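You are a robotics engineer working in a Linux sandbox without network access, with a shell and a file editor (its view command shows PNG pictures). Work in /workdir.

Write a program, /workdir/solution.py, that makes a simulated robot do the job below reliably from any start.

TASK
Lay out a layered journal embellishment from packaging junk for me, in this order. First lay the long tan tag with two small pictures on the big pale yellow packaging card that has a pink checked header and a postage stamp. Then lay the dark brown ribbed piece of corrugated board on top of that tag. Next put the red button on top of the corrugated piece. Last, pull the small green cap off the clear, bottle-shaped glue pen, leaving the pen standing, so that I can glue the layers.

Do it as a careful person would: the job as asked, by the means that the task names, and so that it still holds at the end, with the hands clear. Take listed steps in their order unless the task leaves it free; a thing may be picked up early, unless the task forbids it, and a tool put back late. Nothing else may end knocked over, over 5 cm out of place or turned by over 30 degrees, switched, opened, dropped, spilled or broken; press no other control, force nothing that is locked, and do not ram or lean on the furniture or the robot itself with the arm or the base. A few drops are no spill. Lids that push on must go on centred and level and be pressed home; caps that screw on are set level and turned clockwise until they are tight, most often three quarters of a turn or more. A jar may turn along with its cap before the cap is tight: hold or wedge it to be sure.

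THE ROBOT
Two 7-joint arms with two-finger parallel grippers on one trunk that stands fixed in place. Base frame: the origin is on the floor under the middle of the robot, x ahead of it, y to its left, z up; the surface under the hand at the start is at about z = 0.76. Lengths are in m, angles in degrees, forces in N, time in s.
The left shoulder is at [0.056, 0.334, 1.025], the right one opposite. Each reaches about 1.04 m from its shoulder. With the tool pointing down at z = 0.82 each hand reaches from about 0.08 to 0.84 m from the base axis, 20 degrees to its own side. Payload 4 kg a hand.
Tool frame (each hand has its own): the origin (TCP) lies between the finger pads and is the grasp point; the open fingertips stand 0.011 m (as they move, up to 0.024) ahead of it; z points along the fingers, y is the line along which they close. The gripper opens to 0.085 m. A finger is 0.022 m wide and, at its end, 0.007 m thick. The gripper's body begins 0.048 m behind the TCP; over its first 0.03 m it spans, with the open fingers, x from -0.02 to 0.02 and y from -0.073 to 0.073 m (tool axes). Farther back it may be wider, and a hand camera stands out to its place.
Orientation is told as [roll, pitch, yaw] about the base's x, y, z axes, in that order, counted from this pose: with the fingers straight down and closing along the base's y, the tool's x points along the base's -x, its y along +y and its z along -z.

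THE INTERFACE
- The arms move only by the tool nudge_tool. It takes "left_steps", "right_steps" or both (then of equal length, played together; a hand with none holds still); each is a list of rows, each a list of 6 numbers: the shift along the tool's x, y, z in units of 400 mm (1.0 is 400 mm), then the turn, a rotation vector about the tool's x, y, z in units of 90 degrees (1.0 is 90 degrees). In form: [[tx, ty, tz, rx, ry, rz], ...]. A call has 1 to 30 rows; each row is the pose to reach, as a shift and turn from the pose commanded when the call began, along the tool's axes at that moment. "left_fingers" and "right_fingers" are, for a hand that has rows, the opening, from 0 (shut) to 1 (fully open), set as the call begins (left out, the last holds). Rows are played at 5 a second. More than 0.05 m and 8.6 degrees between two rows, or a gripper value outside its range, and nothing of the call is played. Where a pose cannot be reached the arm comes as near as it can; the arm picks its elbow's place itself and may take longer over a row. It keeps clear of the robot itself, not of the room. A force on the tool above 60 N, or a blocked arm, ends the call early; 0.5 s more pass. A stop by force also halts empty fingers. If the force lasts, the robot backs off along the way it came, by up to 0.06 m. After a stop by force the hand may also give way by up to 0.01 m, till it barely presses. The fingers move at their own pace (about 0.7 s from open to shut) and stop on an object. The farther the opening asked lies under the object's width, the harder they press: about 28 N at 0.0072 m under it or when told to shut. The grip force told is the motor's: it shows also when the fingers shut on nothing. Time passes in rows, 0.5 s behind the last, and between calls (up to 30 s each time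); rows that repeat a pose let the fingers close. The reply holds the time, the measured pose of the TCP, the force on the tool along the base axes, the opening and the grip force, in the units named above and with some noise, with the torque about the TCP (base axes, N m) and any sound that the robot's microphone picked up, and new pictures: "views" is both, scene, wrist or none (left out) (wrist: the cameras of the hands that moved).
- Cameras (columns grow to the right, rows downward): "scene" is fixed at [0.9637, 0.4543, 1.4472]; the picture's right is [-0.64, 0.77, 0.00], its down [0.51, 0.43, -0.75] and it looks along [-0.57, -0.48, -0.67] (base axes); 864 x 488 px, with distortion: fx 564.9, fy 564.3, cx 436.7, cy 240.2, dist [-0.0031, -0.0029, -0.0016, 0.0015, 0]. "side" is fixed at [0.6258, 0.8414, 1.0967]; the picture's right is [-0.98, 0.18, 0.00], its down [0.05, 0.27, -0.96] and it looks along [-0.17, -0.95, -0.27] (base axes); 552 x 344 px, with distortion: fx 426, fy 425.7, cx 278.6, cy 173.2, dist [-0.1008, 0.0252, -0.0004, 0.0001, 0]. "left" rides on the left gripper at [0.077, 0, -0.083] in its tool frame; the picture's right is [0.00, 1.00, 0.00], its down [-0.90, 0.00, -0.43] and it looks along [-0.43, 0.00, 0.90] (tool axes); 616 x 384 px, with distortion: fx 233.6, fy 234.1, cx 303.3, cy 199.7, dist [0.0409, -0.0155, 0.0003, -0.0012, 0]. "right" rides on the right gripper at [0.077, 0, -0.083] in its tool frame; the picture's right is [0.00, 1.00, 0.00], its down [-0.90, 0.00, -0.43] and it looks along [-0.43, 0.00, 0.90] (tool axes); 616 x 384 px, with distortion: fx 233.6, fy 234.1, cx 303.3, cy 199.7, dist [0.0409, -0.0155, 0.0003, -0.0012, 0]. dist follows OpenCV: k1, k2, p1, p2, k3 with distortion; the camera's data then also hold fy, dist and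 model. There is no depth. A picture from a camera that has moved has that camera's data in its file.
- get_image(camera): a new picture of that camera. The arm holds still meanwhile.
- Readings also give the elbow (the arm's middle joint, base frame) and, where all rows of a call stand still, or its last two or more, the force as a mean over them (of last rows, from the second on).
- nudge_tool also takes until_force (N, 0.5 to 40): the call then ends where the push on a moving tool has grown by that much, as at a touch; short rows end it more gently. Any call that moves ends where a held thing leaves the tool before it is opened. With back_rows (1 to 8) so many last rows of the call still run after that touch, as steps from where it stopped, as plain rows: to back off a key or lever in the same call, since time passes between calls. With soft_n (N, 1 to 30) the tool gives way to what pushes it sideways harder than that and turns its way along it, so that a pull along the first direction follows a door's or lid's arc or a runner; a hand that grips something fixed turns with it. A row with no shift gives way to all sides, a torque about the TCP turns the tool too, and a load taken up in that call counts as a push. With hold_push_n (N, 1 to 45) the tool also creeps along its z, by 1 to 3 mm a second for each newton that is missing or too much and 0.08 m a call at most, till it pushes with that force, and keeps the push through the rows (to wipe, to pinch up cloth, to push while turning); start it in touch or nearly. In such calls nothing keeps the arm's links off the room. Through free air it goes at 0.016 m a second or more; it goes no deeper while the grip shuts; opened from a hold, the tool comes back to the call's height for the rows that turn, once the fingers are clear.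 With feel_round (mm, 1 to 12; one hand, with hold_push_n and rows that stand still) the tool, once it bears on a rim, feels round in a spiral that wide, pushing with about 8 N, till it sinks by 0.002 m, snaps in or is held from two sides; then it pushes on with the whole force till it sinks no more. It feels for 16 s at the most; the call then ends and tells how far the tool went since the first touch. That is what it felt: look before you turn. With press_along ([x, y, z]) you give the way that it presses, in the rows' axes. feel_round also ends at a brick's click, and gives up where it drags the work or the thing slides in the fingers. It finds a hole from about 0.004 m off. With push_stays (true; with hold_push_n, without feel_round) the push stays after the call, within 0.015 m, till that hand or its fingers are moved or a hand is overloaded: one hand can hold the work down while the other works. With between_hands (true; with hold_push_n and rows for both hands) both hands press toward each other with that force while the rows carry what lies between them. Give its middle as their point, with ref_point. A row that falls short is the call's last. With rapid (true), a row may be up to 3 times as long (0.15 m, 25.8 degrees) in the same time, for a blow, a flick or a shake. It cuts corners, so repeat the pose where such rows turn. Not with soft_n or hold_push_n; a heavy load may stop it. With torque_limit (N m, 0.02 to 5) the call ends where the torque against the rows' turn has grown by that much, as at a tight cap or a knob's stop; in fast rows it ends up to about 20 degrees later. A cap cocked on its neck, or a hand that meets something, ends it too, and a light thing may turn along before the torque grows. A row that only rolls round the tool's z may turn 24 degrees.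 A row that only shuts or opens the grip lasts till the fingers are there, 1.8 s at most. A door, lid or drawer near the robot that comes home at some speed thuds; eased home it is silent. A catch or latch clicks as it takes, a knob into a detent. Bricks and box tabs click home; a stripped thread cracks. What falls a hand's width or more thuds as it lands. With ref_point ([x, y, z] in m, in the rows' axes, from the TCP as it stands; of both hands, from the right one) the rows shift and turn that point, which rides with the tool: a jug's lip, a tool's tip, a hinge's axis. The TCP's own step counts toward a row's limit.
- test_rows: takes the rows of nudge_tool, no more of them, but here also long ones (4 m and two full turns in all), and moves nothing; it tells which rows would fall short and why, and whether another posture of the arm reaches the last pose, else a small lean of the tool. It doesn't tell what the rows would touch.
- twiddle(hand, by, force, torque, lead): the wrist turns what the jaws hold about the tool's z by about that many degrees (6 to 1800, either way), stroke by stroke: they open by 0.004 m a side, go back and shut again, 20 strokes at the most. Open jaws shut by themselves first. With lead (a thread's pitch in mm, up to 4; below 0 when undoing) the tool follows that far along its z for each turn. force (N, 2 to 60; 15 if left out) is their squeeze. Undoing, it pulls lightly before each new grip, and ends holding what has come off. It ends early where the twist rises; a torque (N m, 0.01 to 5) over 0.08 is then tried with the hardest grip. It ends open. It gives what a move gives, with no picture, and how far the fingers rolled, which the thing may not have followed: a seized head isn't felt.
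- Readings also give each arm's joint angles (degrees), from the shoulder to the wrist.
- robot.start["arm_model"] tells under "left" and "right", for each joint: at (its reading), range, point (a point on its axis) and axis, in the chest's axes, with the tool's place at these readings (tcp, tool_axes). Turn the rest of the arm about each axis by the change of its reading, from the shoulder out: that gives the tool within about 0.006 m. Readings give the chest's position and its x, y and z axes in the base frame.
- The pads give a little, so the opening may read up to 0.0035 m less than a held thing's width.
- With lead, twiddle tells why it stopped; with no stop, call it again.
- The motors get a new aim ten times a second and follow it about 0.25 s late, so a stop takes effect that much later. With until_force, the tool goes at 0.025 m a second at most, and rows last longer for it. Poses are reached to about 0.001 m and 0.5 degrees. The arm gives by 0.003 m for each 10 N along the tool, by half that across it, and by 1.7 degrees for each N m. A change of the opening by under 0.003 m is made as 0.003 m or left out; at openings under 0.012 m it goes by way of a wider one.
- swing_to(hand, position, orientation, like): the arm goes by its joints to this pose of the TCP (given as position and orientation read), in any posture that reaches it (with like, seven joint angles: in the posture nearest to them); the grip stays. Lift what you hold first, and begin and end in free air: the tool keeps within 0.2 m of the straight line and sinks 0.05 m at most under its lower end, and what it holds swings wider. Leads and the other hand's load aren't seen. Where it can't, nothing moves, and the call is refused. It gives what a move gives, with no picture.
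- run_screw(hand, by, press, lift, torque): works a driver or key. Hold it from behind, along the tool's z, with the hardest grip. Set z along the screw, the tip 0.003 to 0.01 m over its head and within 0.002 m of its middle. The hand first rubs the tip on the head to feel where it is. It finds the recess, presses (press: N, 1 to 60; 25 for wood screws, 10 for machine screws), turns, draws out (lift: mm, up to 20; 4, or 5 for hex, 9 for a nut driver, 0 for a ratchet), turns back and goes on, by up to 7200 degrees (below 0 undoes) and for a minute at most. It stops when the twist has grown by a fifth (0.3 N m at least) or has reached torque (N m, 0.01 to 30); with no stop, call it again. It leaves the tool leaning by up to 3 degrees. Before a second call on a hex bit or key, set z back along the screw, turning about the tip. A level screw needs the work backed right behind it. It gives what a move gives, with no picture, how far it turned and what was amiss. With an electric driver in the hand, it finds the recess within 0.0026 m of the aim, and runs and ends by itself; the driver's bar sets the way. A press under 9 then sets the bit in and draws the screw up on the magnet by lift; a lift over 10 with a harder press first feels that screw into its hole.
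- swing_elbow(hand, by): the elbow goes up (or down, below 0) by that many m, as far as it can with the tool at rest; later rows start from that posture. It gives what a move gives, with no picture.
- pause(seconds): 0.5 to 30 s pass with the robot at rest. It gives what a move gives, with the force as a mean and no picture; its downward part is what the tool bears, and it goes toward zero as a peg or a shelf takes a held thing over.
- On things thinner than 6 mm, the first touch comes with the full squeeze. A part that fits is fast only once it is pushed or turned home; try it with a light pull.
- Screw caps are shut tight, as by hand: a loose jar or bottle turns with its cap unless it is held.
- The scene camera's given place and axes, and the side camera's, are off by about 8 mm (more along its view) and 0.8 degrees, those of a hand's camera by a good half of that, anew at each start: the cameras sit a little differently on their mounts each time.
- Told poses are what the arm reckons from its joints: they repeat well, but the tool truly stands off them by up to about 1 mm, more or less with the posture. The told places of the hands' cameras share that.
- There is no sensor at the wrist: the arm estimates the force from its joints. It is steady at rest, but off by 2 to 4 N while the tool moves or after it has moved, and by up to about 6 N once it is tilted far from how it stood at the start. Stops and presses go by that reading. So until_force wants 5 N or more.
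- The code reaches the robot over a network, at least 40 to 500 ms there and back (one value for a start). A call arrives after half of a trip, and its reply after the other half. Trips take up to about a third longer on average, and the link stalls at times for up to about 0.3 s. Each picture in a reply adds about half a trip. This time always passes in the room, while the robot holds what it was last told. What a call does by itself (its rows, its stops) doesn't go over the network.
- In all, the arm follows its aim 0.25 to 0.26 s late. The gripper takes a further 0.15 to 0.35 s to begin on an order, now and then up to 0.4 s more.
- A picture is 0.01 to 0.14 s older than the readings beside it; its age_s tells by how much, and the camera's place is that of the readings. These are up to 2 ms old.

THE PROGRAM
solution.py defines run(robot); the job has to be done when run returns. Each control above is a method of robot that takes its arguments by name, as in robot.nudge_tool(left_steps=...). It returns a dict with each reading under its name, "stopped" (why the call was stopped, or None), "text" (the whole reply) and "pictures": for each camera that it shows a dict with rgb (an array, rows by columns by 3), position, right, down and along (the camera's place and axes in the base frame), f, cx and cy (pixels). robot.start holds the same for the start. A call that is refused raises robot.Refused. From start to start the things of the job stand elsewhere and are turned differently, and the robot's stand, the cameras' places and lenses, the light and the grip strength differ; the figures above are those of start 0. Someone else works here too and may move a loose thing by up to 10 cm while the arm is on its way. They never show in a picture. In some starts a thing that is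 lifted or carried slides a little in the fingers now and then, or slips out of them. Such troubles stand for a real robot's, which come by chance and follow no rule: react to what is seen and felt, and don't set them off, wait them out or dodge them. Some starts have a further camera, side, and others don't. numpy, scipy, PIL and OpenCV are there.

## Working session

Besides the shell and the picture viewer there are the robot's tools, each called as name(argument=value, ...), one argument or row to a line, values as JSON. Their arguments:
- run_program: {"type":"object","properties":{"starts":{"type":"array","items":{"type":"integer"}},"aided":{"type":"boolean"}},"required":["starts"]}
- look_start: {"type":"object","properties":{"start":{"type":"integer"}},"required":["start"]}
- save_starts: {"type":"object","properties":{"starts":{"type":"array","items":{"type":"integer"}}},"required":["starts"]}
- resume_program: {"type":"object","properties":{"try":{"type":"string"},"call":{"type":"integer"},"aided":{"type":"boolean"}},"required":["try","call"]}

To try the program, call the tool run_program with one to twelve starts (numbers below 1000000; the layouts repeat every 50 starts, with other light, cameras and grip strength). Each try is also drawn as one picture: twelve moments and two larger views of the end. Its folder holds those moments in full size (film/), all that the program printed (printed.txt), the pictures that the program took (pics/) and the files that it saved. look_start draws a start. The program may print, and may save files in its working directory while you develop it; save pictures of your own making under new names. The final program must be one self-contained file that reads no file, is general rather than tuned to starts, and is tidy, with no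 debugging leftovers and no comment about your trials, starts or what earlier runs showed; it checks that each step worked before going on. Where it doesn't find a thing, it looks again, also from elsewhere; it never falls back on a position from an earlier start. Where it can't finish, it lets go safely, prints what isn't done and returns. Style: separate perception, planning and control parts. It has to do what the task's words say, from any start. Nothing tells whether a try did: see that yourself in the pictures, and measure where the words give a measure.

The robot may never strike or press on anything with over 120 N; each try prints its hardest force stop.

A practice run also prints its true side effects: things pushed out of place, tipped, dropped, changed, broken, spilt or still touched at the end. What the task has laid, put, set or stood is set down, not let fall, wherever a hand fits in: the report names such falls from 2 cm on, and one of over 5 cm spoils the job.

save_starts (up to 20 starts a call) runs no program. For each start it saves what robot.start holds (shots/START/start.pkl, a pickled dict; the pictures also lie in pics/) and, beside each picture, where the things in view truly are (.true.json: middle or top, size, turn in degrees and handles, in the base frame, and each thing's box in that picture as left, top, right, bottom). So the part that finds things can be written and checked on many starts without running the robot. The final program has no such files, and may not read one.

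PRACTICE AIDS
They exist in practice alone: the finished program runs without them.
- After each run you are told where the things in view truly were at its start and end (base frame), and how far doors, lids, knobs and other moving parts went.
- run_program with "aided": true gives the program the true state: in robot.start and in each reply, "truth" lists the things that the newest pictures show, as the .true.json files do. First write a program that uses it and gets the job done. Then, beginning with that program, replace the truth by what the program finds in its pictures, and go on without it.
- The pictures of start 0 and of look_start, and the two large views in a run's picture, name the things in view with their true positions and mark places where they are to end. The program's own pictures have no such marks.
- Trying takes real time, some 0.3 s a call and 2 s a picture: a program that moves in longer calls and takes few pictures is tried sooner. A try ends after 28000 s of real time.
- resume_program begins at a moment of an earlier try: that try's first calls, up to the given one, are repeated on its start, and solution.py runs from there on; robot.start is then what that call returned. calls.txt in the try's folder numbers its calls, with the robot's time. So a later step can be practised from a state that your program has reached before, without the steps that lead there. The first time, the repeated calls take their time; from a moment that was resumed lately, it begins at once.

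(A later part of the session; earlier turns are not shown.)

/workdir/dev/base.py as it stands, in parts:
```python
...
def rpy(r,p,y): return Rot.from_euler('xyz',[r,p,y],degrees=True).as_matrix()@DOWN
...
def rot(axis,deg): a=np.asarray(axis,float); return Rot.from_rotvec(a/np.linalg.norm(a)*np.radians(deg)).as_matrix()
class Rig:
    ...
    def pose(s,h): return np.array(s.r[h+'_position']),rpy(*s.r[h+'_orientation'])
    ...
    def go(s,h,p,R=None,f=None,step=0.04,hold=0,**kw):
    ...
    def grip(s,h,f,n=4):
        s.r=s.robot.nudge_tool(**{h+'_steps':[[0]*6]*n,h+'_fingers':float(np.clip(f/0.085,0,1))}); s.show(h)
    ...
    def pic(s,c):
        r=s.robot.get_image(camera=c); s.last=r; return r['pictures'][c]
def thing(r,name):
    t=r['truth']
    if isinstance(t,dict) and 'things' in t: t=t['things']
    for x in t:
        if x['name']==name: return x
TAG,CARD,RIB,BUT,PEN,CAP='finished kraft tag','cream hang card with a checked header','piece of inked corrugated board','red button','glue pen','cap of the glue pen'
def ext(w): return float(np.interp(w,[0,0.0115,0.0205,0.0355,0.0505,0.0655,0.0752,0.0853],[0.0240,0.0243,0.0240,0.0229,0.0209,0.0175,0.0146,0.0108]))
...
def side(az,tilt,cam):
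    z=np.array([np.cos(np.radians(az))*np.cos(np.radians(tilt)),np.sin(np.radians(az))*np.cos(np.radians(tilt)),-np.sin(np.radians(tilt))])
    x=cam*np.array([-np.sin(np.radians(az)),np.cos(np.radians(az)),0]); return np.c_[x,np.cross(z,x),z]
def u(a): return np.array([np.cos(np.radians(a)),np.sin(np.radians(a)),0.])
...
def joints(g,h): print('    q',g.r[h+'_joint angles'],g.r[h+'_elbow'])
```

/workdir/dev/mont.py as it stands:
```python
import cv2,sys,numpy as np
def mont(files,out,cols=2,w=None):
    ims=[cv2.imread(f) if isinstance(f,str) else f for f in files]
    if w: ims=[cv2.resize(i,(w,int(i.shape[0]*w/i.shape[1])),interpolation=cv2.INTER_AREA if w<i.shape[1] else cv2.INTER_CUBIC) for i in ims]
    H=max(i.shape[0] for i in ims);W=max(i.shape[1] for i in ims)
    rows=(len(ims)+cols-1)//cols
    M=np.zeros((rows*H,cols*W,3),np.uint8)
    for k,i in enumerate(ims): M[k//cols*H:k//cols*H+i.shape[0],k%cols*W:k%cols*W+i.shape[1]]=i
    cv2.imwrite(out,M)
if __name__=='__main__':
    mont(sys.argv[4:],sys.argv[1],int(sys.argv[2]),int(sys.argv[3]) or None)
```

```bash
cd /workdir; head -4 runs/008_start9/printed.txt; cat > dev/e7.py <<'E'
def tag(g):
    x=thing(g.r,TAG); return np.array([*x['centre'][:2],0.76]),x['yaw']
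def push(g,h,w,F,step,pitch=0,dy=90,dist=0.06,holdpush=True):
    for k in range(3):
        c,a=tag(g); yaw=(a+dy+90)%180-90
        d=u(a+90); d*=np.sign(d[0])*(1 if c[0]<0.47 else -1)
        R=rot(Z,yaw)@rpy(0,pitch*np.sign(u(yaw)@d),0)
        low=np.array([0.011*np.sign(-pitch*np.sign(u(yaw)@d)),0,ext(w)])
        p=c-d*(0.0325+0.017)-R@low
        if dy==0: p=c-d*(0.0325+0.014+w/2)-R@low if w<0.07 else c-R@low
        g.go(h,p+Z*0.012,R,f=w,hold=2)
        if np.linalg.norm(tag(g)[0]-c)<0.002: break
    g.go(h,p-Z*0.005,R,step=0.002,until_force=5)
    zt=(g.pose(h)[0]+R@low)[2]
    p0=g.pose(h)[0]; c0,a0=tag(g)
    if holdpush:
        g.go(h,g.pose(h)[0],hold=4,hold_push_n=F,push_stays=True); F0=np.array(g.r[h+'_wrist_force'])
        g.go(h,g.pose(h)[0]+d*dist,step=step,hold_push_n=F,push_stays=True)
    else:
        g.go(h,g.pose(h)[0]-Z*0.0003*(F-2),hold=2); F0=np.array(g.r[h+'_wrist_force'])
        g.go(h,g.pose(h)[0]+d*dist,step=step)
    c1,a1=tag(g); p1=g.pose(h)[0]
    print('w%.3f F%g step%.3f pitch%d dy%d hp%d: touch %.4f end %.4f moved %.3f of %.3f turn %d  F0'%(w,F,step,pitch,dy,holdpush,zt,(p1+R@low)[2],(c1-c0)@d,((p1-p0)@d),a1-a0),F0,g.r[h+'_wrist_force'],g.r['stopped'])
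    g.go(h,g.pose(h)[0]+Z*0.02)
def run(robot):
    g=Rig(robot); h='right'; g.quiet=True
    g.go('left',[0.5,0.35,1.0],rpy(0,0,0))
    for hp in (True,False):
      for F,step in ((4,0.004),(9,0.004),(9,0.015)):
        push(g,h,0.06,F,step,holdpush=hp)
    for F,step in ((8,0.006),):
        push(g,h,0.06,F,step,pitch=-20,holdpush=False)
        push(g,h,0.06,F,step,pitch=20,holdpush=False)
        push(g,h,0.0,F,step,dy=0,holdpush=False)
        push(g,h,0.08,F,step,dy=0,holdpush=False)
E
cat dev/base.py dev/e7.py > solution.py
```

```text
w0.040 F1 step0.010 pitch0 roll0 along0.00: touch 0.7614 ratio 0.26 side 0.000 turn 0  F0 [ 0.3  0.4 -0.1] [0.5, -2.0, 2.5] dt 1.7
w0.040 F3 step0.002 pitch0 roll0 along0.00: touch 0.7614 ratio 0.44 side 0.001 turn -1  F0 [-0.7 -0.5  3.2] [0.2, -0.9, 2.7] dt 5.7
w0.040 F3 step0.030 pitch0 roll0 along0.00: touch 0.7612 ratio 0.34 side 0.002 turn 0  F0 [-0.4  0.8  4.6] [-0.9, 1.5, 5.1] dt 1.2
w0.040 F8 step0.002 pitch0 roll0 along0.00: touch 0.7613 ratio 0.65 side 0.000 turn -1  F0 [-1.8 -0.9  8.7] [1.0, -3.1, 8.0] dt 5.7
```

run_program(
  starts=[9],
  aided=true,
)

```text
start 9: the program ran to its end; ended at 101 s after 51 calls; force stops 0; side effects: none; picture: runs/009_start9/film.png
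truly, at the start (base frame, m): finished kraft tag middle [0.434, -0.27, 0.761], turned -91.0 degrees; cream hang card with a checked header middle [0.727, 0.095, 0.762], turned -85.0 degrees; piece of inked corrugated board middle [0.575, -0.133, 0.761], turned 37.0 degrees; red button middle [0.531, 0.032, 0.761], turned -70.0 degrees; glue pen middle [0.786, -0.018, 0.818], turned -116.0 degrees; strip of white gauze middle [0.645, -0.33, 0.761], its own corners [[0.623, -0.26, 0.761], [0.631, -0.405, 0.76], [0.667, -0.403, 0.76], [0.657, -0.256, 0.762]], 96% lying open; blue button middle [0.515, 0.22, 0.761], turned -90.0 degrees; short white slip of paper middle [0.6, -0.5, 0.76], its own corners [[0.591, -0.489, 0.76], [0.607, -0.511, 0.76], [0.612, -0.508, 0.76], [0.612, -0.508, 0.76]], 100% lying open; strip of peeled liner middle [0.75, -0.23, 0.76], turned -90.0 degrees; rose-gold stapler middle [0.729, -0.111, 0.774], turned 13.0 degrees; staple magazine middle [0.727, -0.1, 0.774], turned to -0.0 degrees (shut 0.0, open 4.0); stapler arm middle [0.73, -0.078, 0.774], turned to -0.0 degrees (shut 0.0, open 7.0); punch lever middle [0.805, -0.42, 0.81], turned to -0.0 degrees (shut 0.0, open 22.0); one-hole punch middle [0.79, -0.42, 0.78], turned -90.0 degrees; brown kraft card middle [0.76, -0.089, 0.76], turned -56.0 degrees; blue side tab of the game carton middle [0.717, 0.219, 0.772], turned to -0.0 degrees (shut -5.0, open 150.0)
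truly, at the end (base frame, m): finished kraft tag middle [0.471, -0.276, 0.761], turned -102.0 degrees; cream hang card with a checked header middle [0.727, 0.095, 0.762], turned -85.0 degrees; piece of inked corrugated board middle [0.575, -0.133, 0.761], turned 37.0 degrees; red button middle [0.531, 0.032, 0.761], turned -70.0 degrees; glue pen middle [0.786, -0.018, 0.818], turned -116.0 degrees; strip of white gauze middle [0.645, -0.33, 0.761], its own corners [[0.623, -0.26, 0.761], [0.631, -0.405, 0.76], [0.667, -0.403, 0.76], [0.657, -0.256, 0.762]], 96% lying open; blue button middle [0.515, 0.22, 0.761], turned -90.0 degrees; barcode flap of the game carton middle [0.689, 0.302, 0.772], turned to -0.0 degrees (shut -5.0, open 150.0); short white slip of paper middle [0.6, -0.5, 0.76], its own corners [[0.591, -0.489, 0.76], [0.607, -0.511, 0.76], [0.612, -0.508, 0.76], [0.612, -0.508, 0.76]], 100% lying open; long white offcut middle [0.724, 0.386, 0.76], turned -89.0 degrees; blue side tab of the game carton middle [0.717, 0.219, 0.772], turned to -0.0 degrees (shut -5.0, open 150.0); blank manila tag middle [0.71, 0.5, 0.76], turned -84.0 degrees; strip of peeled liner middle [0.75, -0.23, 0.76], turned -90.0 degrees; rose-gold stapler middle [0.729, -0.111, 0.774], turned 13.0 degrees; staple magazine middle [0.727, -0.1, 0.774], turned to -0.0 degrees (shut 0.0, open 4.0); stapler arm middle [0.73, -0.078, 0.774], turned to -0.0 degrees (shut 0.0, open 7.0)
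truly, parts that move: staple magazine turns from 0 (shut) to 4 (open) degrees: -0 at the start, -0 to -0 on the way, -0 at the end; stapler arm turns from 0 (shut) to 7 (open) degrees: -0 at the start, -0 to -0 on the way, -0 at the end; punch lever turns from 0 (shut) to 22 (open) degrees: -0 at the start, -0 to -0 on the way, -0 at the end; blue side tab of the game carton turns from -5 (shut) to 150 (open) degrees: -0 at the start, -0 to -0 on the way, -0 at the end; barcode flap of the game carton turns from -5 (shut) to 150 (open) degrees: -0 at the start, -0 to -0 on the way, -0 at the end
w0.060 F4 step0.004 pitch0 dy90 hp1: touch 0.7604 end 0.7604 moved 0.054 of 0.060 turn 0  F0 [0.4 0.3 3.9] [-1.1, 0.6, 4.1] None
w0.060 F9 step0.004 pitch0 dy90 hp1: touch 0.7605 end 0.7603 moved 0.049 of 0.056 turn 0  F0 [-1.4 -0.8  9.5] [5.6, -1.2, 10.6] None
w0.060 F9 step0.015 pitch0 dy90 hp1: touch 0.7605 end 0.7599 moved 0.052 of 0.058 turn -1  F0 [-2.8  0.6  9.2] [-6.3, 1.9, 10.9] None
w0.060 F4 step0.004 pitch0 dy90 hp0: touch 0.7606 end 0.7606 moved 0.053 of 0.060 turn 1  F0 [-0.1 -0.5  2. ] [3.7, 0.3, 2.4] None
w0.060 F9 step0.004 pitch0 dy90 hp0: touch 0.7603 end 0.7602 moved 0.052 of 0.058 turn -1  F0 [-0.8 -0.4  5.5] [-3.6, -0.4, 6.2] None
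w0.060 F9 step0.015 pitch0 dy90 hp0: touch 0.7603 end 0.7606 moved 0.052 of 0.059 turn 1  F0 [-0.1  0.   4.5] [4.6, 1.1, 5.9] None
w0.060 F8 step0.006 pitch-20 dy90 hp0: touch 0.7605 end 0.7602 moved 0.051 of 0.059 turn -12  F0 [-0.4  0.3  3.9] [-1.5, -1.8, 6.2] None
w0.060 F8 step0.006 pitch20 dy90 hp0: touch 0.7606 end 0.7604 moved 0.040 of 0.058 turn 0  F0 [-0.7  0.4  4.4] [4.4, -0.8, 4.8] None
w0.000 F8 step0.006 pitch0 dy0 hp0: touch 0.7603 end 0.7609 moved 0.030 of 0.054 turn 0  F0 [0.1 0.4 4.5] [-0.4, 2.0, 6.2] None
w0.080 F8 step0.006 pitch0 dy0 hp0: touch 0.7845 end 0.7827 moved 0.000 of 0.060 turn 0  F0 [ 1.4 -0.9 -0.4] [1.4, 0.8, -0.9] None
```

```bash
cd /workdir; cat >> dev/base.py <<'E'
def st(g,name=TAG):
    x=thing(g.r,name); return np.array(x['centre']),x['yaw']
def say(g,label,h,name=TAG):
    x=thing(g.r,name); r=g.r
    print('%-9s'%label,x and (x['centre'],x['yaw'],x['tilt'],x['foot_top_z']),'| tcp',r[h+'_position'],'F',r[h+'_wrist_force'],'w',r[h+'_grip_width'],r[h+'_gripper_force'],(r['stopped'] or '')[:60])
def path(g,h,poses,**kw):
    while poses:
        p0,R0=g.pose(h); part,poses=poses[:30],poses[30:]
        rows=[list(np.r_[R0.T@(p-p0)/0.4,Rot.from_matrix(R0.T@R).as_rotvec(degrees=True)/90]) for p,R in part]
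        g.r=g.robot.nudge_tool(**{h+'_steps':rows},**kw)
        if g.r['stopped']: break
E
cat > dev/e8.py <<'E'
def stroke(g,h,heading,moves,half=0.0325,w=0.07):
    for k in range(3):
        c,a=st(g); c[2]=0.76
        hd=min((a+90*k for k in range(-4,5)),key=lambda v:abs(v-heading))
        yaw=(hd+90)%180-90; R=rpy(0,0,yaw)
        p=c-u(hd)*(half+0.017)+Z*ext(w)
        g.go(h,p+Z*0.025,R,f=w,hold=2)
        if np.linalg.norm(st(g)[0][:2]-c[:2])<0.002: break
    g.go(h,p-Z*0.005,R,step=0.002,until_force=5)
    z=g.pose(h)[0][2]-0.001; poses=[]
    def add(): 
        q=c-u(hd)*(half+0.011); q[2]=z; poses.append((q,rpy(0,0,yaw)))
    add()
    for n,slant,turn in moves:
        for k in range(n):
            c=c+0.008*u(hd+slant+turn/2); hd+=turn; yaw+=turn; add()
    path(g,h,poses); print('want',c,hd%180-90); say(g,'pushed',h)
    g.go(h,g.pose(h)[0]-u(hd)*0.003+Z*0.03)
def run(robot):
    g=Rig(robot); h='right'; g.quiet=True; edge=0.30
    g.go('left',[0.5,0.35,1.0],rpy(0,0,0))
    stroke(g,h,225,[(1,0,0),(8,0,-6)])
    stroke(g,h,87,[(1,0,0),(5,0,0),(5,0,4)],half=0.076,w=0.04)
    c,a=st(g)
    stroke(g,h,197,[(1,0,0),(3,0,8),(3,-20,0)])
    c,a=st(g); n=int(round((c[0]-edge-0.025)/np.cos(np.radians(20))/0.008))
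    stroke(g,h,220,[(n,-20,0)])
    g.pic(h); g.pic('scene')
E
cat dev/base.py dev/e8.py > solution.py
```

```text
(no output)
```

run_program(
  starts=[11],
  aided=true,
)

```text
start 11: the program ran to its end; ended at 41 s after 19 calls; force stops 0; side effects: none; picture: runs/010_start11/film.png
truly, at the start (base frame, m): finished kraft tag middle [0.49, -0.142, 0.761], turned -45.0 degrees; cream hang card with a checked header middle [0.677, 0.145, 0.762], turned -85.0 degrees; piece of inked corrugated board middle [0.402, 0.162, 0.761], turned -133.0 degrees; red button middle [0.42, 0.255, 0.761], turned 147.0 degrees; glue pen middle [0.736, 0.032, 0.818], turned -116.0 degrees; blue button middle [0.465, 0.27, 0.761], turned -90.0 degrees; blue side tab of the game carton middle [0.667, 0.269, 0.772], turned to -0.0 degrees (shut -5.0, open 150.0); barcode flap of the game carton middle [0.639, 0.352, 0.772], turned to -0.0 degrees (shut -5.0, open 150.0); plain white card middle [0.703, 0.157, 0.76], turned -97.0 degrees; cap of the glue pen middle [0.735, 0.031, 0.871], turned -116.0 degrees; windmill postage stamp middle [0.753, 0.177, 0.763], turned -86.0 degrees; long white offcut middle [0.674, 0.436, 0.76], turned -89.0 degrees; strip of white gauze middle [0.595, -0.28, 0.761], its own corners [[0.573, -0.21, 0.761], [0.581, -0.355, 0.76], [0.617, -0.353, 0.76], [0.607, -0.206, 0.762]], 96% lying open; plum-headed sticker card sealed in its sleeve middle [0.774, 0.177, 0.761], turned -132.0 degrees; flattened game carton middle [0.775, 0.338, 0.77], turned -90.0 degrees; rose-gold stapler middle [0.679, -0.061, 0.774], turned 13.0 degrees
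truly, at the end (base frame, m): finished kraft tag middle [0.327, -0.188, 0.761], turned -66.0 degrees; cream hang card with a checked header middle [0.677, 0.145, 0.762], turned -85.0 degrees; piece of inked corrugated board middle [0.402, 0.162, 0.761], turned -133.0 degrees; red button middle [0.42, 0.255, 0.761], turned 147.0 degrees; glue pen middle [0.736, 0.032, 0.818], turned -116.0 degrees; blue button middle [0.465, 0.27, 0.761], turned -90.0 degrees; strip of white gauze middle [0.595, -0.28, 0.761], its own corners [[0.573, -0.21, 0.761], [0.581, -0.355, 0.76], [0.617, -0.353, 0.76], [0.607, -0.206, 0.762]], 96% lying open; barcode flap of the game carton middle [0.639, 0.352, 0.772], turned to -0.0 degrees (shut -5.0, open 150.0); blue side tab of the game carton middle [0.667, 0.269, 0.772], turned to -0.0 degrees (shut -5.0, open 150.0); long white offcut middle [0.674, 0.436, 0.76], turned -89.0 degrees; rose-gold stapler middle [0.679, -0.061, 0.774], turned 13.0 degrees; staple magazine middle [0.677, -0.05, 0.774], turned to -0.0 degrees (shut 0.0, open 4.0); strip of peeled liner middle [0.7, -0.18, 0.76], turned -90.0 degrees; stapler arm middle [0.68, -0.028, 0.774], turned to -0.0 degrees (shut 0.0, open 7.0); short white slip of paper middle [0.55, -0.45, 0.76], its own corners [[0.541, -0.439, 0.76], [0.557, -0.461, 0.76], [0.562, -0.458, 0.76], [0.562, -0.458, 0.76]], 100% lying open; blank manila tag middle [0.66, 0.55, 0.76], turned -84.0 degrees
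truly, parts that move: blue side tab of the game carton turns from -5 (shut) to 150 (open) degrees: -0 at the start, -0 to -0 on the way, -0 at the end; barcode flap of the game carton turns from -5 (shut) to 150 (open) degrees: -0 at the start, -0 to -0 on the way, -0 at the end; staple magazine turns from 0 (shut) to 4 (open) degrees: -0 at the start, -0 to -0 on the way, -0 at the end; stapler arm turns from 0 (shut) to 7 (open) degrees: -0 at the start, -0 to -0 on the way, -0 at the end
want [ 0.4263 -0.1699  0.76  ] 87.0
pushed    ([0.429, -0.167, 0.761], -92.0, 0, [0.76, 0.763]) | tcp [0.4695, -0.1728, 0.7754] F [2.9, 0.3, 3.0] w 0.0704 0.3 
want [ 0.4231 -0.0806  0.76  ] 18.0
pushed    ([0.427, -0.168, 0.761], -92.0, 0, [0.76, 0.763]) | tcp [0.422, -0.2545, 0.8005] F [-1.2, 0.8, -0.9] w 0.0405 0.0 
want [ 0.3715 -0.1727  0.76  ] -68.0
pushed    ([0.374, -0.178, 0.761], -67.0, 0, [0.76, 0.763]) | tcp [0.4119, -0.1568, 0.7753] F [2.4, 0.7, 2.3] w 0.0704 1.1 
want [ 0.3251 -0.1805  0.76  ] -67.0
pushed    ([0.329, -0.187, 0.761], -67.0, 0, [0.76, 0.763]) | tcp [0.3657, -0.1639, 0.7755] F [1.2, -1.6, 2.1] w 0.0704 1.2
```

```bash
cd /workdir; python3 - <<'E'
s=open('dev/e8.py').read().split('def run')[0]
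s=s.replace("g.go(h,p-Z*0.005,R,step=0.002,until_force=5)","touch(g,h,p,R)")
s='''def touch(g,h,p,R):
    for k in range(4):
        g.go(h,p-Z*0.004,R,step=0.002,until_force=5)
        if g.pose(h)[0][2]<p[2]+0.004: return
'''+s
open('dev/push.py','w').write(s)
E
cat > dev/e9.py <<'E'
def run(robot):
    g=Rig(robot); h='right'; g.quiet=True; edge=0.30
    g.go('left',[0.5,0.35,1.0],rpy(0,0,0))
    stroke(g,h,225,[(1,0,0),(8,-20,0)])
    c,a=st(g); n=int(round((c[0]-edge-0.025)/np.cos(np.radians(27))/0.008))
    stroke(g,h,220,[(n,-20,0)])
    g.pic(h); c,a=st(g); a=(a+90)%180-90
    tilt=20; R=side(a,tilt,-1); w=0.03; depth=0.02
    end=c-u(a)*0.076-u(a+90)*0.012; end[2]=0.7605
    p=end+R[:,2]*(depth-ext(0.002))
    g.go(h,g.pose(h)[0]+Z*0.04,f=w)
    g.go(h,p-u(a)*0.035+Z*0.06,R,f=w); joints(g,h)
    g.go(h,p-u(a)*0.035,R,step=0.02); joints(g,h); say(g,'before',h)
    g.go(h,p,R,step=0.006,hold=1,until_force=8); joints(g,h); say(g,'in',h); g.pic(h); g.pic('scene'); g.pic('side')
    g.grip(h,0.012); say(g,'loose',h)
    far=end+u(a)*0.152
    def pose(s): return far-(u(a)*np.cos(np.radians(s))-Z*np.sin(np.radians(s)))*0.152+R[:,2]*(depth-ext(0.002)),R
    path(g,h,[pose(s) for s in np.arange(2,21,2)]); say(g,'raised',h)
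    g.grip(h,0.0); say(g,'shut',h); g.pic('scene'); g.pic('side')
    g.go(h,g.pose(h)[0]+Z*0.012,step=0.005); say(g,'lifted',h); g.pic(h)
    card,ca=st(g,CARD); a=ca+90; R=side(a,tilt,-1)
    far=card+u(a)*(0.076-0.018); far[2]=0.7635
    g.go(h,pose(20)[0]+Z*0.012-u(a)*0.16,R,step=0.02); say(g,'front',h); joints(g,h)
    g.go(h,pose(20)[0]+Z*0.012,R,step=0.02); say(g,'over',h); joints(g,h)
    g.go(h,pose(20)[0]+Z*0.001,R,step=0.003,hold=1); say(g,'down',h); g.pic('side')
    w=0.02; g.grip(h,w); say(g,'open',h); g.pic('side')
    poses=[]
    for t in np.linspace(0,1,12):
        tl=20+20*t; R=side(a,tl,-1); up=np.cross(R[:,2],u(a+90))
        zend=(1-t)*(0.7635+0.152*np.sin(np.radians(20))-0.01)+t*(0.762+0.003+0.006*np.cos(np.radians(tl))+depth*np.sin(np.radians(tl)))
        end=far-u(a)*np.sqrt(0.152**2-(zend-0.7635)**2); end[2]=zend
        poses.append((end+R[:,2]*(depth-ext(w))+up*w/2,R))
    path(g,h,poses); say(g,'lowered',h); g.pic('side'); g.pic(h)
    for k in range(4):
        g.go(h,g.pose(h)[0]-u(a)*0.008,R,step=0.003); say(g,'back',h)
    g.pic('side'); print('want',far-u(a)*0.076,a)
    g.go(h,g.pose(h)[0]+Z*0.05-u(a)*0.02); say(g,'end',h)
E
cat dev/base.py dev/push.py dev/e9.py > solution.py
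```

```text
(no output)
```

run_program(
  starts=[11],
  aided=true,
)

```text
start 11: the program ran to its end; ended at 67 s after 39 calls; force stops 0; side effects: none; picture: runs/011_start11/film.png
truly, at the start (base frame, m): finished kraft tag middle [0.49, -0.142, 0.761], turned -45.0 degrees; cream hang card with a checked header middle [0.677, 0.145, 0.762], turned -85.0 degrees; piece of inked corrugated board middle [0.402, 0.162, 0.761], turned -133.0 degrees; red button middle [0.42, 0.255, 0.761], turned 147.0 degrees; glue pen middle [0.736, 0.032, 0.818], turned -116.0 degrees; blue button middle [0.465, 0.27, 0.761], turned -90.0 degrees; blue side tab of the game carton middle [0.667, 0.269, 0.772], turned to -0.0 degrees (shut -5.0, open 150.0); barcode flap of the game carton middle [0.639, 0.352, 0.772], turned to -0.0 degrees (shut -5.0, open 150.0); plain white card middle [0.703, 0.157, 0.76], turned -97.0 degrees; cap of the glue pen middle [0.735, 0.031, 0.871], turned -116.0 degrees; windmill postage stamp middle [0.753, 0.177, 0.763], turned -86.0 degrees; long white offcut middle [0.674, 0.436, 0.76], turned -89.0 degrees; strip of white gauze middle [0.595, -0.28, 0.761], its own corners [[0.573, -0.21, 0.761], [0.581, -0.355, 0.76], [0.617, -0.353, 0.76], [0.607, -0.206, 0.762]], 96% lying open; plum-headed sticker card sealed in its sleeve middle [0.774, 0.177, 0.761], turned -132.0 degrees; flattened game carton middle [0.775, 0.338, 0.77], turned -90.0 degrees; rose-gold stapler middle [0.679, -0.061, 0.774], turned 13.0 degrees
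truly, at the end (base frame, m): finished kraft tag middle [0.667, 0.152, 0.763], turned 6.0 degrees; cream hang card with a checked header middle [0.679, 0.146, 0.762], turned -86.0 degrees; piece of inked corrugated board middle [0.402, 0.162, 0.761], turned -133.0 degrees; red button middle [0.42, 0.255, 0.761], turned 147.0 degrees; glue pen middle [0.736, 0.032, 0.818], turned -116.0 degrees; blue button middle [0.465, 0.27, 0.761], turned -90.0 degrees; plain white card middle [0.703, 0.157, 0.76], turned -97.0 degrees; blue side tab of the game carton middle [0.667, 0.269, 0.771], turned to -0.1 degrees (shut -5.0, open 150.0); cap of the glue pen middle [0.735, 0.031, 0.871], turned -116.0 degrees; stapler arm middle [0.68, -0.028, 0.774], turned to -0.0 degrees (shut 0.0, open 7.0); windmill postage stamp middle [0.755, 0.176, 0.763], turned -87.0 degrees; aged tan card middle [0.739, 0.035, 0.761], turned -134.0 degrees; staple magazine middle [0.677, -0.05, 0.774], turned to -0.0 degrees (shut 0.0, open 4.0); barcode flap of the game carton middle [0.639, 0.352, 0.772], turned to -0.2 degrees (shut -5.0, open 150.0); plum-headed sticker card sealed in its sleeve middle [0.774, 0.177, 0.761], turned -132.0 degrees; rose-gold stapler middle [0.679, -0.061, 0.774], turned 13.0 degrees
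truly, parts that move: blue side tab of the game carton turns from -5 (shut) to 150 (open) degrees: -0 at the start, -0.1 to -0 on the way, -0.1 at the end; barcode flap of the game carton turns from -5 (shut) to 150 (open) degrees: -0 at the start, -0.2 to -0 on the way, -0.2 at the end; staple magazine turns from 0 (shut) to 4 (open) degrees: -0 at the start, -0 to -0 on the way, -0 at the end; stapler arm turns from 0 (shut) to 7 (open) degrees: -0 at the start, -0 to -0 on the way, -0 at the end
ed    ([0.343, -0.247, 0.761], -43.0, 0, [0.76, 0.763]) | tcp [0.3569, -0.2032, 0.7755] F [1.9, 1.7, 2.9] w 0.0707 0.9 
    q [82.5, 60.6, -14.7, 122.5, 49.9, 78.2, 79.4] [0.1131, 0.0319, 1.2329]
    q [83.1, 69.7, -13.3, 118.9, 52.9, 74.3, 75.3] [0.1131, 0.06, 1.1721]
before    ([0.342, -0.248, 0.761], -43.0, 0, [0.76, 0.763]) | tcp [0.2498, -0.1789, 0.7623] F [0.4, 1.1, -0.3] w 0.0304 0.0 
    q [81.1, 70.2, -10.2, 122.7, 56.9, 70.5, 73.7] [0.1271, 0.06, 1.168]
in        ([0.342, -0.248, 0.761], -43.0, 0, [0.76, 0.763]) | tcp [0.2749, -0.2024, 0.7615] F [-0.1, 1.0, -0.4] w 0.0304 0.0 
loose     ([0.342, -0.248, 0.761], -43.0, 0, [0.76, 0.763]) | tcp [0.2752, -0.2025, 0.7626] F [-1.3, 1.9, 3.0] w 0.0128 1.4 
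raised    ([0.348, -0.253, 0.782], -43.0, 17, [0.759, 0.804]) | tcp [0.2823, -0.2085, 0.8133] F [0.2, -0.5, 0.3] w 0.0124 0.0 
shut      ([0.349, -0.254, 0.784], -43.0, 19, [0.759, 0.81]) | tcp [0.2822, -0.2084, 0.8132] F [0.5, -1.0, 0.1] w 0.0009 19.1 
lifted    ([0.348, -0.253, 0.792], -43.0, 23, [0.763, 0.821]) | tcp [0.2821, -0.2079, 0.8247] F [0.9, 0.1, -2.1] w 0.0009 19.8 
front     ([0.511, 0.14, 0.797], 5.0, 23, [0.768, 0.826]) | tcp [0.4297, 0.1227, 0.8286] F [0.3, 0.1, 1.2] w 0.0009 19.7 
    q [76.3, 59.4, -4.3, 107.2, 101.9, 70.2, 105.0] [0.1511, 0.0199, 1.24]
over      ([0.67, 0.154, 0.797], 5.0, 23, [0.768, 0.826]) | tcp [0.589, 0.1368, 0.8288] F [0.3, 1.0, 0.6] w 0.0009 19.6 
    q [62.6, 62.1, 2.0, 93.4, 112.3, 56.7, 113.4] [0.2359, -0.0021, 1.2222]
down      ([0.671, 0.154, 0.789], 5.0, 21, [0.762, 0.816]) | tcp [0.5884, 0.1379, 0.8183] F [0.1, -0.5, 1.8] w 0.0009 19.5 
open      ([0.669, 0.154, 0.784], 5.0, 16, [0.762, 0.807]) | tcp [0.5884, 0.1378, 0.818] F [0.0, -0.4, 1.9] w 0.0201 0.0 
lowered   ([0.668, 0.152, 0.771], 6.0, 6, [0.762, 0.779]) | tcp [0.588, 0.1371, 0.7928] F [1.3, -0.6, -0.3] w 0.0201 0.0 
back      ([0.667, 0.152, 0.763], 6.0, 1, [0.761, 0.766]) | tcp [0.5793, 0.1361, 0.793] F [0.6, 0.7, 0.5] w 0.0201 0.1 
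back      ([0.667, 0.152, 0.763], 6.0, 1, [0.761, 0.766]) | tcp [0.5719, 0.136, 0.7928] F [1.4, 0.9, -0.5] w 0.0201 0.2 
back      ([0.667, 0.152, 0.763], 6.0, 1, [0.761, 0.766]) | tcp [0.5638, 0.1348, 0.7931] F [0.1, -0.3, -0.3] w 0.0201 0.1 
back      ([0.667, 0.152, 0.763], 6.0, 1, [0.761, 0.766]) | tcp [0.5557, 0.134, 0.7923] F [0.6, 0.3, 0.3] w 0.0201 0.0 
want [0.6591 0.1434 0.7635] 5.0
end       ([0.667, 0.152, 0.763], 6.0, 1, [0.761, 0.766]) | tcp [0.5358, 0.1322, 0.8425] F [0.4, 0.3, 0.3] w 0.0201 0.1
```

```bash
cd /workdir; R=$(ls -d runs/* | tail -1); head -8 $R/printed.txt;  python3 dev/mont.py /tmp/a.png 3 616 $(ls $R/pics/*.png | grep -v 000_ | head -12)
```

```text
want [ 0.4263 -0.1747  0.76  ] -45.0
pushed    ([0.436, -0.181, 0.761], -45.0, 0, [0.76, 0.763]) | tcp [0.4573, -0.1439, 0.7755] F [1.6, 1.7, 1.8] w 0.0704 0.7 
want [ 0.3261 -0.2346  0.76  ] -44.0
pushed    ([0.343, -0.247, 0.761], -43.0, 0, [0.76, 0.763]) | tcp [0.3569, -0.2032, 0.7755] F [1.9, 1.7, 2.9] w 0.0707 0.9 
    q [82.5, 60.6, -14.7, 122.5, 49.9, 78.2, 79.4] [0.1131, 0.0319, 1.2329]
    q [83.1, 69.7, -13.3, 118.9, 52.9, 74.3, 75.3] [0.1131, 0.06, 1.1721]
before    ([0.342, -0.248, 0.761], -43.0, 0, [0.76, 0.763]) | tcp [0.2498, -0.1789, 0.7623] F [0.4, 1.1, -0.3] w 0.0304 0.0 
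    q [81.1, 70.2, -10.2, 122.7, 56.9, 70.5, 73.7] [0.1271, 0.06, 1.168]
```

View /tmp/a.png

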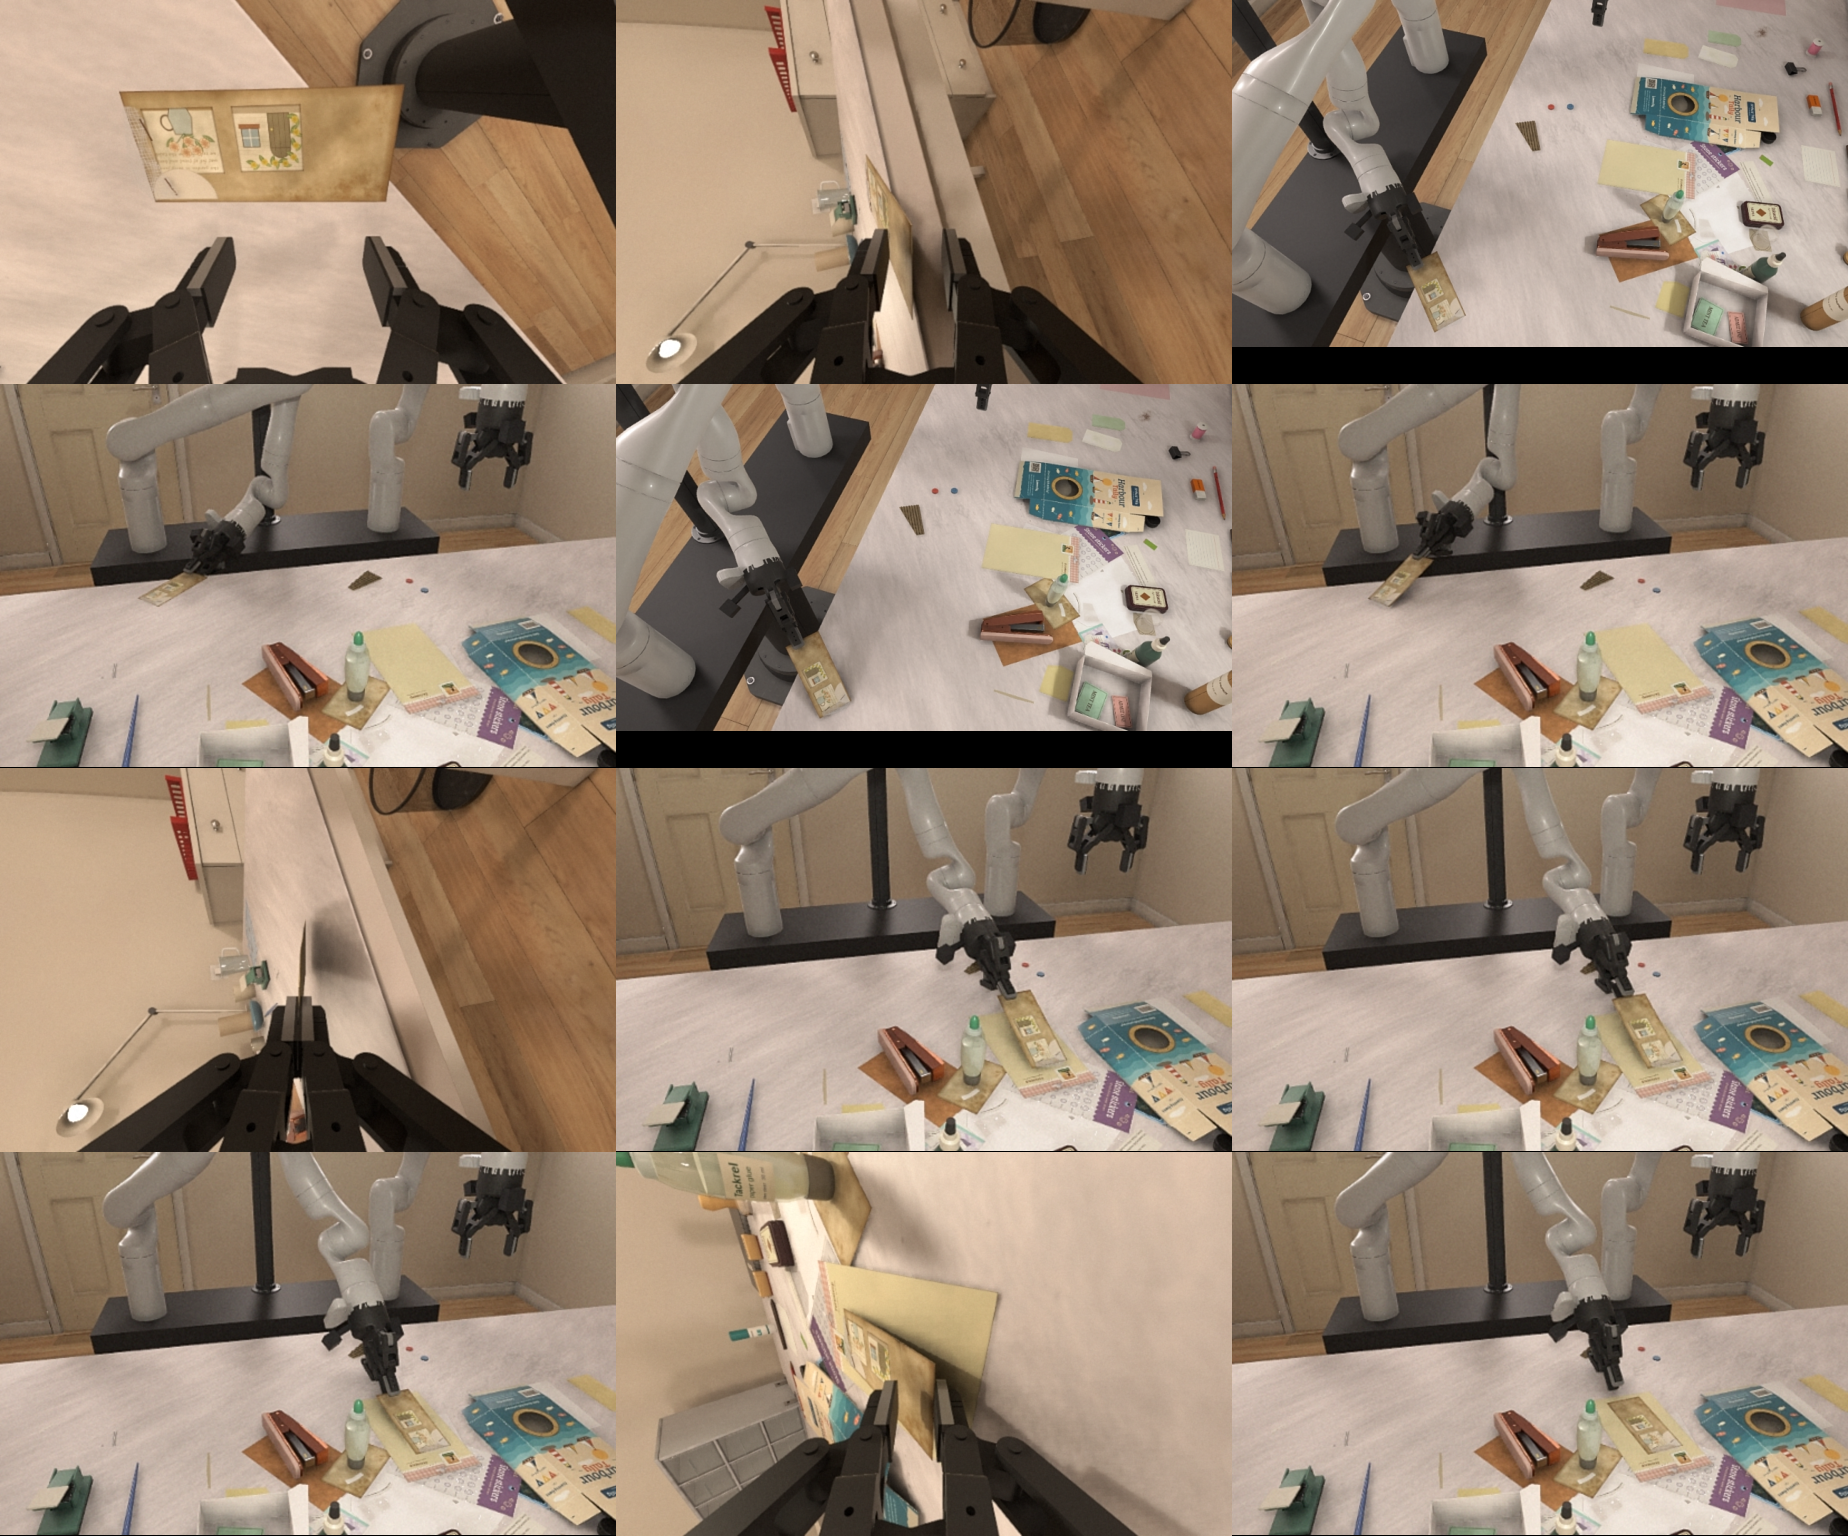

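```bash
cd /workdir; cat >> dev/base.py <<'E'
def aim(az,tilt,up,h):
    "closing axis level; up: camera above"
    return rpy(0,90-tilt,az+(180 if h=='left' else -180)) if up else rpy(0,tilt-90,az)
E
cat > dev/e10.py <<'E'
def run(robot):
    g=Rig(robot); g.quiet=True
    g.go('left',[0.6,0.2,1.0],rpy(0,0,60))
    g.go('left',[0.65,0.2,0.95],rpy(0,30,120)); g.pic('left'); g.r.update(truth=g.last['truth'])
    pen,_=st(g,PEN); cap,_=st(g,CAP)
    RL=aim(-60,15,True,'left'); wl=0.06
    pl=np.array([pen[0],pen[1],0.822])-RL[:,2]*0.005
    g.go('left',pl-u(-60)*0.08+Z*0.03,RL,f=wl); joints(g,'left'); g.pic('left')
    g.go('left',pl-u(-60)*0.06,RL,step=0.02); g.pic('left'); say(g,'near','left',PEN)
    RR=aim(55,50,False,'right')
    g.go('right',cap-u(55)*0.10+Z*0.06,RR,f=0.04); g.pic('right'); joints(g,'right')
    pen,_=st(g,PEN); cap,_=st(g,CAP)
    pl=np.array([pen[0],pen[1],0.822])-RL[:,2]*0.005
    g.go('left',pl,RL,step=0.008,hold=1); g.pic('left'); say(g,'around','left',PEN)
    g.grip('left',0.024,5); say(g,'held','left',PEN); g.pic('left')
    cap,_=st(g,CAP)
    pr=cap+Z*0.003-RR[:,2]*0.017
    g.go('right',pr-u(55)*0.035+Z*0.02,RR,step=0.02); g.pic('right')
    g.go('right',pr,RR,step=0.006,hold=1); g.pic('right'); g.pic('left'); g.pic('side'); g.pic('scene'); say(g,'at cap','right',CAP); print('wanted',pr)
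    g.grip('right',0.004,5); say(g,'shut','right',CAP); g.pic('left')
    for k in range(6):
        g.go('right',g.pose('right')[0]+Z*0.004,RR,step=0.002); say(g,'pull','right',CAP); say(g,'    pen','left',PEN)
    g.go('right',pr+Z*0.035,RR,step=0.005); g.pic('left')
    g.go('right',pr+Z*0.035-u(55)*0.1,RR,step=0.02)
    g.grip('left',0.06,5); say(g,'let go','left',PEN)
    g.go('left',pl-u(-60)*0.07,RL,step=0.01); say(g,'away','left',PEN); g.pic('left')
    p=np.array([pen[0]-0.23,pen[1]-0.05,0.80]); R=aim(55,55,False,'right')
    g.go('right',p,R)
    g.go('right',p-Z*0.03,R,step=0.002,until_force=5); say(g,'set','right',CAP); g.pic('right')
    g.grip('right',0.03); g.go('right',g.pose('right')[0]+Z*0.05-u(55)*0.02,step=0.01); say(g,'end','right',CAP)
E
cat dev/base.py dev/e10.py > solution.py
```

```text
(no output)
```

run_program(
  starts=[4],
  aided=true,
)

```text
start 4: the program ran to its end; ended at 47 s after 39 calls; force stops 0; side effects: none; picture: runs/012_start4/film.png
truly, at the start (base frame, m): finished kraft tag middle [0.474, -0.16, 0.761], turned 14.0 degrees; cream hang card with a checked header middle [0.777, 0.145, 0.762], turned -85.0 degrees; piece of inked corrugated board middle [0.483, -0.04, 0.761], turned 47.0 degrees; red button middle [0.579, -0.198, 0.761], turned -8.0 degrees; glue pen middle [0.836, 0.032, 0.818], turned -116.0 degrees; strip of white gauze middle [0.695, -0.28, 0.761], its own corners [[0.673, -0.21, 0.761], [0.681, -0.355, 0.76], [0.717, -0.353, 0.76], [0.707, -0.207, 0.762]], 96% lying open; blue button middle [0.565, 0.27, 0.761], turned -90.0 degrees; short white slip of paper middle [0.65, -0.45, 0.76], its own corners [[0.641, -0.439, 0.76], [0.657, -0.461, 0.76], [0.662, -0.458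, 0.76], [0.662, -0.458, 0.76]], 100% lying open; strip of peeled liner middle [0.8, -0.18, 0.76], turned -90.0 degrees; rose-gold stapler middle [0.779, -0.061, 0.774], turned 13.0 degrees; staple magazine middle [0.777, -0.05, 0.774], turned to -0.0 degrees (shut 0.0, open 4.0); stapler arm middle [0.78, -0.028, 0.774], turned to -0.0 degrees (shut 0.0, open 7.0); punch lever middle [0.855, -0.37, 0.81], turned to -0.0 degrees (shut 0.0, open 22.0); cap of the glue pen middle [0.835, 0.031, 0.871], turned -116.0 degrees; brown kraft card middle [0.81, -0.039, 0.76], turned -56.0 degrees
truly, at the end (base frame, m): finished kraft tag middle [0.474, -0.16, 0.761], turned 14.0 degrees; cream hang card with a checked header middle [0.777, 0.145, 0.762], turned -85.0 degrees; piece of inked corrugated board middle [0.483, -0.04, 0.761], turned 47.0 degrees; red button middle [0.579, -0.198, 0.761], turned -8.0 degrees; glue pen middle [0.836, 0.032, 0.818], turned -115.0 degrees; cap of the glue pen middle [0.836, 0.031, 0.871], turned -115.0 degrees; plain white card middle [0.803, 0.157, 0.76], turned -97.0 degrees; aged tan card middle [0.839, 0.035, 0.761], turned -135.0 degrees; windmill postage stamp middle [0.853, 0.177, 0.763], turned -86.0 degrees; strip of tape backing middle [0.862, 0.023, 0.762], its own corners [[0.853, 0.034, 0.763], [0.863, 0.008, 0.762], [0.871, 0.01, 0.762], [0.859, 0.038, 0.763]], 100% lying open; thin torn strip middle [0.892, 0.051, 0.76], its own corners [[0.879, 0.07, 0.76], [0.896, 0.027, 0.76], [0.899, 0.027, 0.76], [0.897, 0.053, 0.76]], 100% lying open; plum-headed sticker card sealed in its sleeve middle [0.874, 0.177, 0.761], turned -132.0 degrees; stapler arm middle [0.78, -0.028, 0.774], turned to -0.0 degrees (shut 0.0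, open 7.0); scrap of clear film middle [0.917, 0.035, 0.761], its own corners [[0.901, 0.053, 0.761], [0.91, 0.013, 0.761], [0.939, 0.02, 0.761], [0.92, 0.056, 0.761]], 100% lying open; brown kraft card middle [0.81, -0.039, 0.76], turned -56.0 degrees; grey snippet middle [0.933, 0.145, 0.76], turned -75.0 degrees
truly, parts that move: staple magazine turns from 0 (shut) to 4 (open) degrees: -0 at the start, -0 to -0 on the way, -0 at the end; stapler arm turns from 0 (shut) to 7 (open) degrees: -0 at the start, -0 to -0 on the way, -0 at the end; punch lever turns from 0 (shut) to 22 (open) degrees: -0 at the start, -0 to -0 on the way, -0 at the end; blue side tab of the game carton turns from -5 (shut) to 150 (open) degrees: -0 at the start, -0 to -0 on the way, -0 at the end; barcode flap of the game carton turns from -5 (shut) to 150 (open) degrees: -0 at the start, -0 to -0 on the way, -0 at the end
, -1.0] w 0.0605 0.0 
held      ([0.837, 0.032, 0.818], -116.0, 1, [0.761, 0.875]) | tcp [0.8333, 0.0364, 0.8234] F [0.0, 2.0, -1.1] w 0.0335 35.7 
at cap    ([0.837, 0.031, 0.871], -116.0, 1, [0.862, 0.881]) | tcp [0.7502, -0.0654, 0.9397] F [0.9, -0.8, 0.3] w 0.0397 0.0 
wanted [0.8307 0.022  0.887 ]
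shut      ([0.837, 0.031, 0.871], -116.0, 1, [0.862, 0.881]) | tcp [0.7503, -0.0656, 0.9399] F [0.4, -0.4, 0.1] w 0.0037 0.1 
pull      ([0.837, 0.031, 0.871], -116.0, 1, [0.862, 0.881]) | tcp [0.75, -0.067, 0.9393] F [0.8, -0.4, 0.7] w 0.0037 0.0 
    pen   ([0.837, 0.032, 0.818], -116.0, 1, [0.761, 0.875]) | tcp [0.8333, 0.0365, 0.8234] F [0.1, 2.0, -1.1] w 0.0335 36.1 
pull      ([0.837, 0.031, 0.871], -116.0, 1, [0.862, 0.881]) | tcp [0.7507, -0.0679, 0.9395] F [1.7, -0.5, -0.4] w 0.0037 0.1 
    pen   ([0.837, 0.032, 0.818], -116.0, 1, [0.761, 0.875]) | tcp [0.8333, 0.0364, 0.8234] F [0.1, 2.1, -1.0] w 0.0335 36.2 
pull      ([0.837, 0.031, 0.871], -116.0, 1, [0.862, 0.881]) | tcp [0.7503, -0.0697, 0.9395] F [2.1, 0.4, -0.2] w 0.0037 0.2 
    pen   ([0.837, 0.032, 0.818], -116.0, 1, [0.761, 0.875]) | tcp [0.8333, 0.0365, 0.8234] F [0.0, 2.0, -1.1] w 0.0335 36.5 
pull      ([0.837, 0.031, 0.871], -116.0, 1, [0.862, 0.881]) | tcp [0.751, -0.0723, 0.9389] F [1.5, 0.5, 0.3] w 0.0037 0.0 
    pen   ([0.837, 0.032, 0.818], -116.0, 1, [0.761, 0.875]) | tcp [0.8333, 0.0365, 0.8234] F [-0.1, 2.2, -1.1] w 0.0335 36.2 
pull      ([0.837, 0.031, 0.871], -116.0, 1, [0.862, 0.881]) | tcp [0.7513, -0.0742, 0.9391] F [1.8, 0.5, -0.6] w 0.0037 0.0 
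    pen   ([0.837, 0.032, 0.818], -116.0, 1, [0.761, 0.875]) | tcp [0.8333, 0.0365, 0.8234] F [0.1, 2.0, -1.1] w 0.0335 36.2 
pull      ([0.837, 0.031, 0.871], -115.0, 1, [0.862, 0.881]) | tcp [0.7518, -0.0761, 0.9382] F [2.0, 1.4, 0.8] w 0.0037 0.1 
    pen   ([0.837, 0.032, 0.818], -115.0, 1, [0.761, 0.875]) | tcp [0.8333, 0.0365, 0.8234] F [0.1, 2.0, -1.1] w 0.0335 36.4 
let go    ([0.836, 0.032, 0.818], -115.0, 1, [0.761, 0.875]) | tcp [0.8333, 0.0364, 0.8234] F [0.1, 2.1, -1.1] w 0.0601 0.1 
away      ([0.836, 0.032, 0.818], -115.0, 1, [0.761, 0.875]) | tcp [0.7986, 0.0968, 0.8229] F [0.2, 1.4, -0.7] w 0.0601 0.0 
set       ([0.836, 0.031, 0.871], -115.0, 1, [0.862, 0.881]) | tcp [0.6065, -0.0175, 0.7864] F [1.3, -1.3, 1.2] w 0.0037 0.0 stopped in row 10 (right hand): the force on the tool change
end       ([0.836, 0.031, 0.871], -115.0, 1, [0.862, 0.881]) | tcp [0.5953, -0.0333, 0.8364] F [0.9, -0.8, 0.6] w 0.0295 0.1
```

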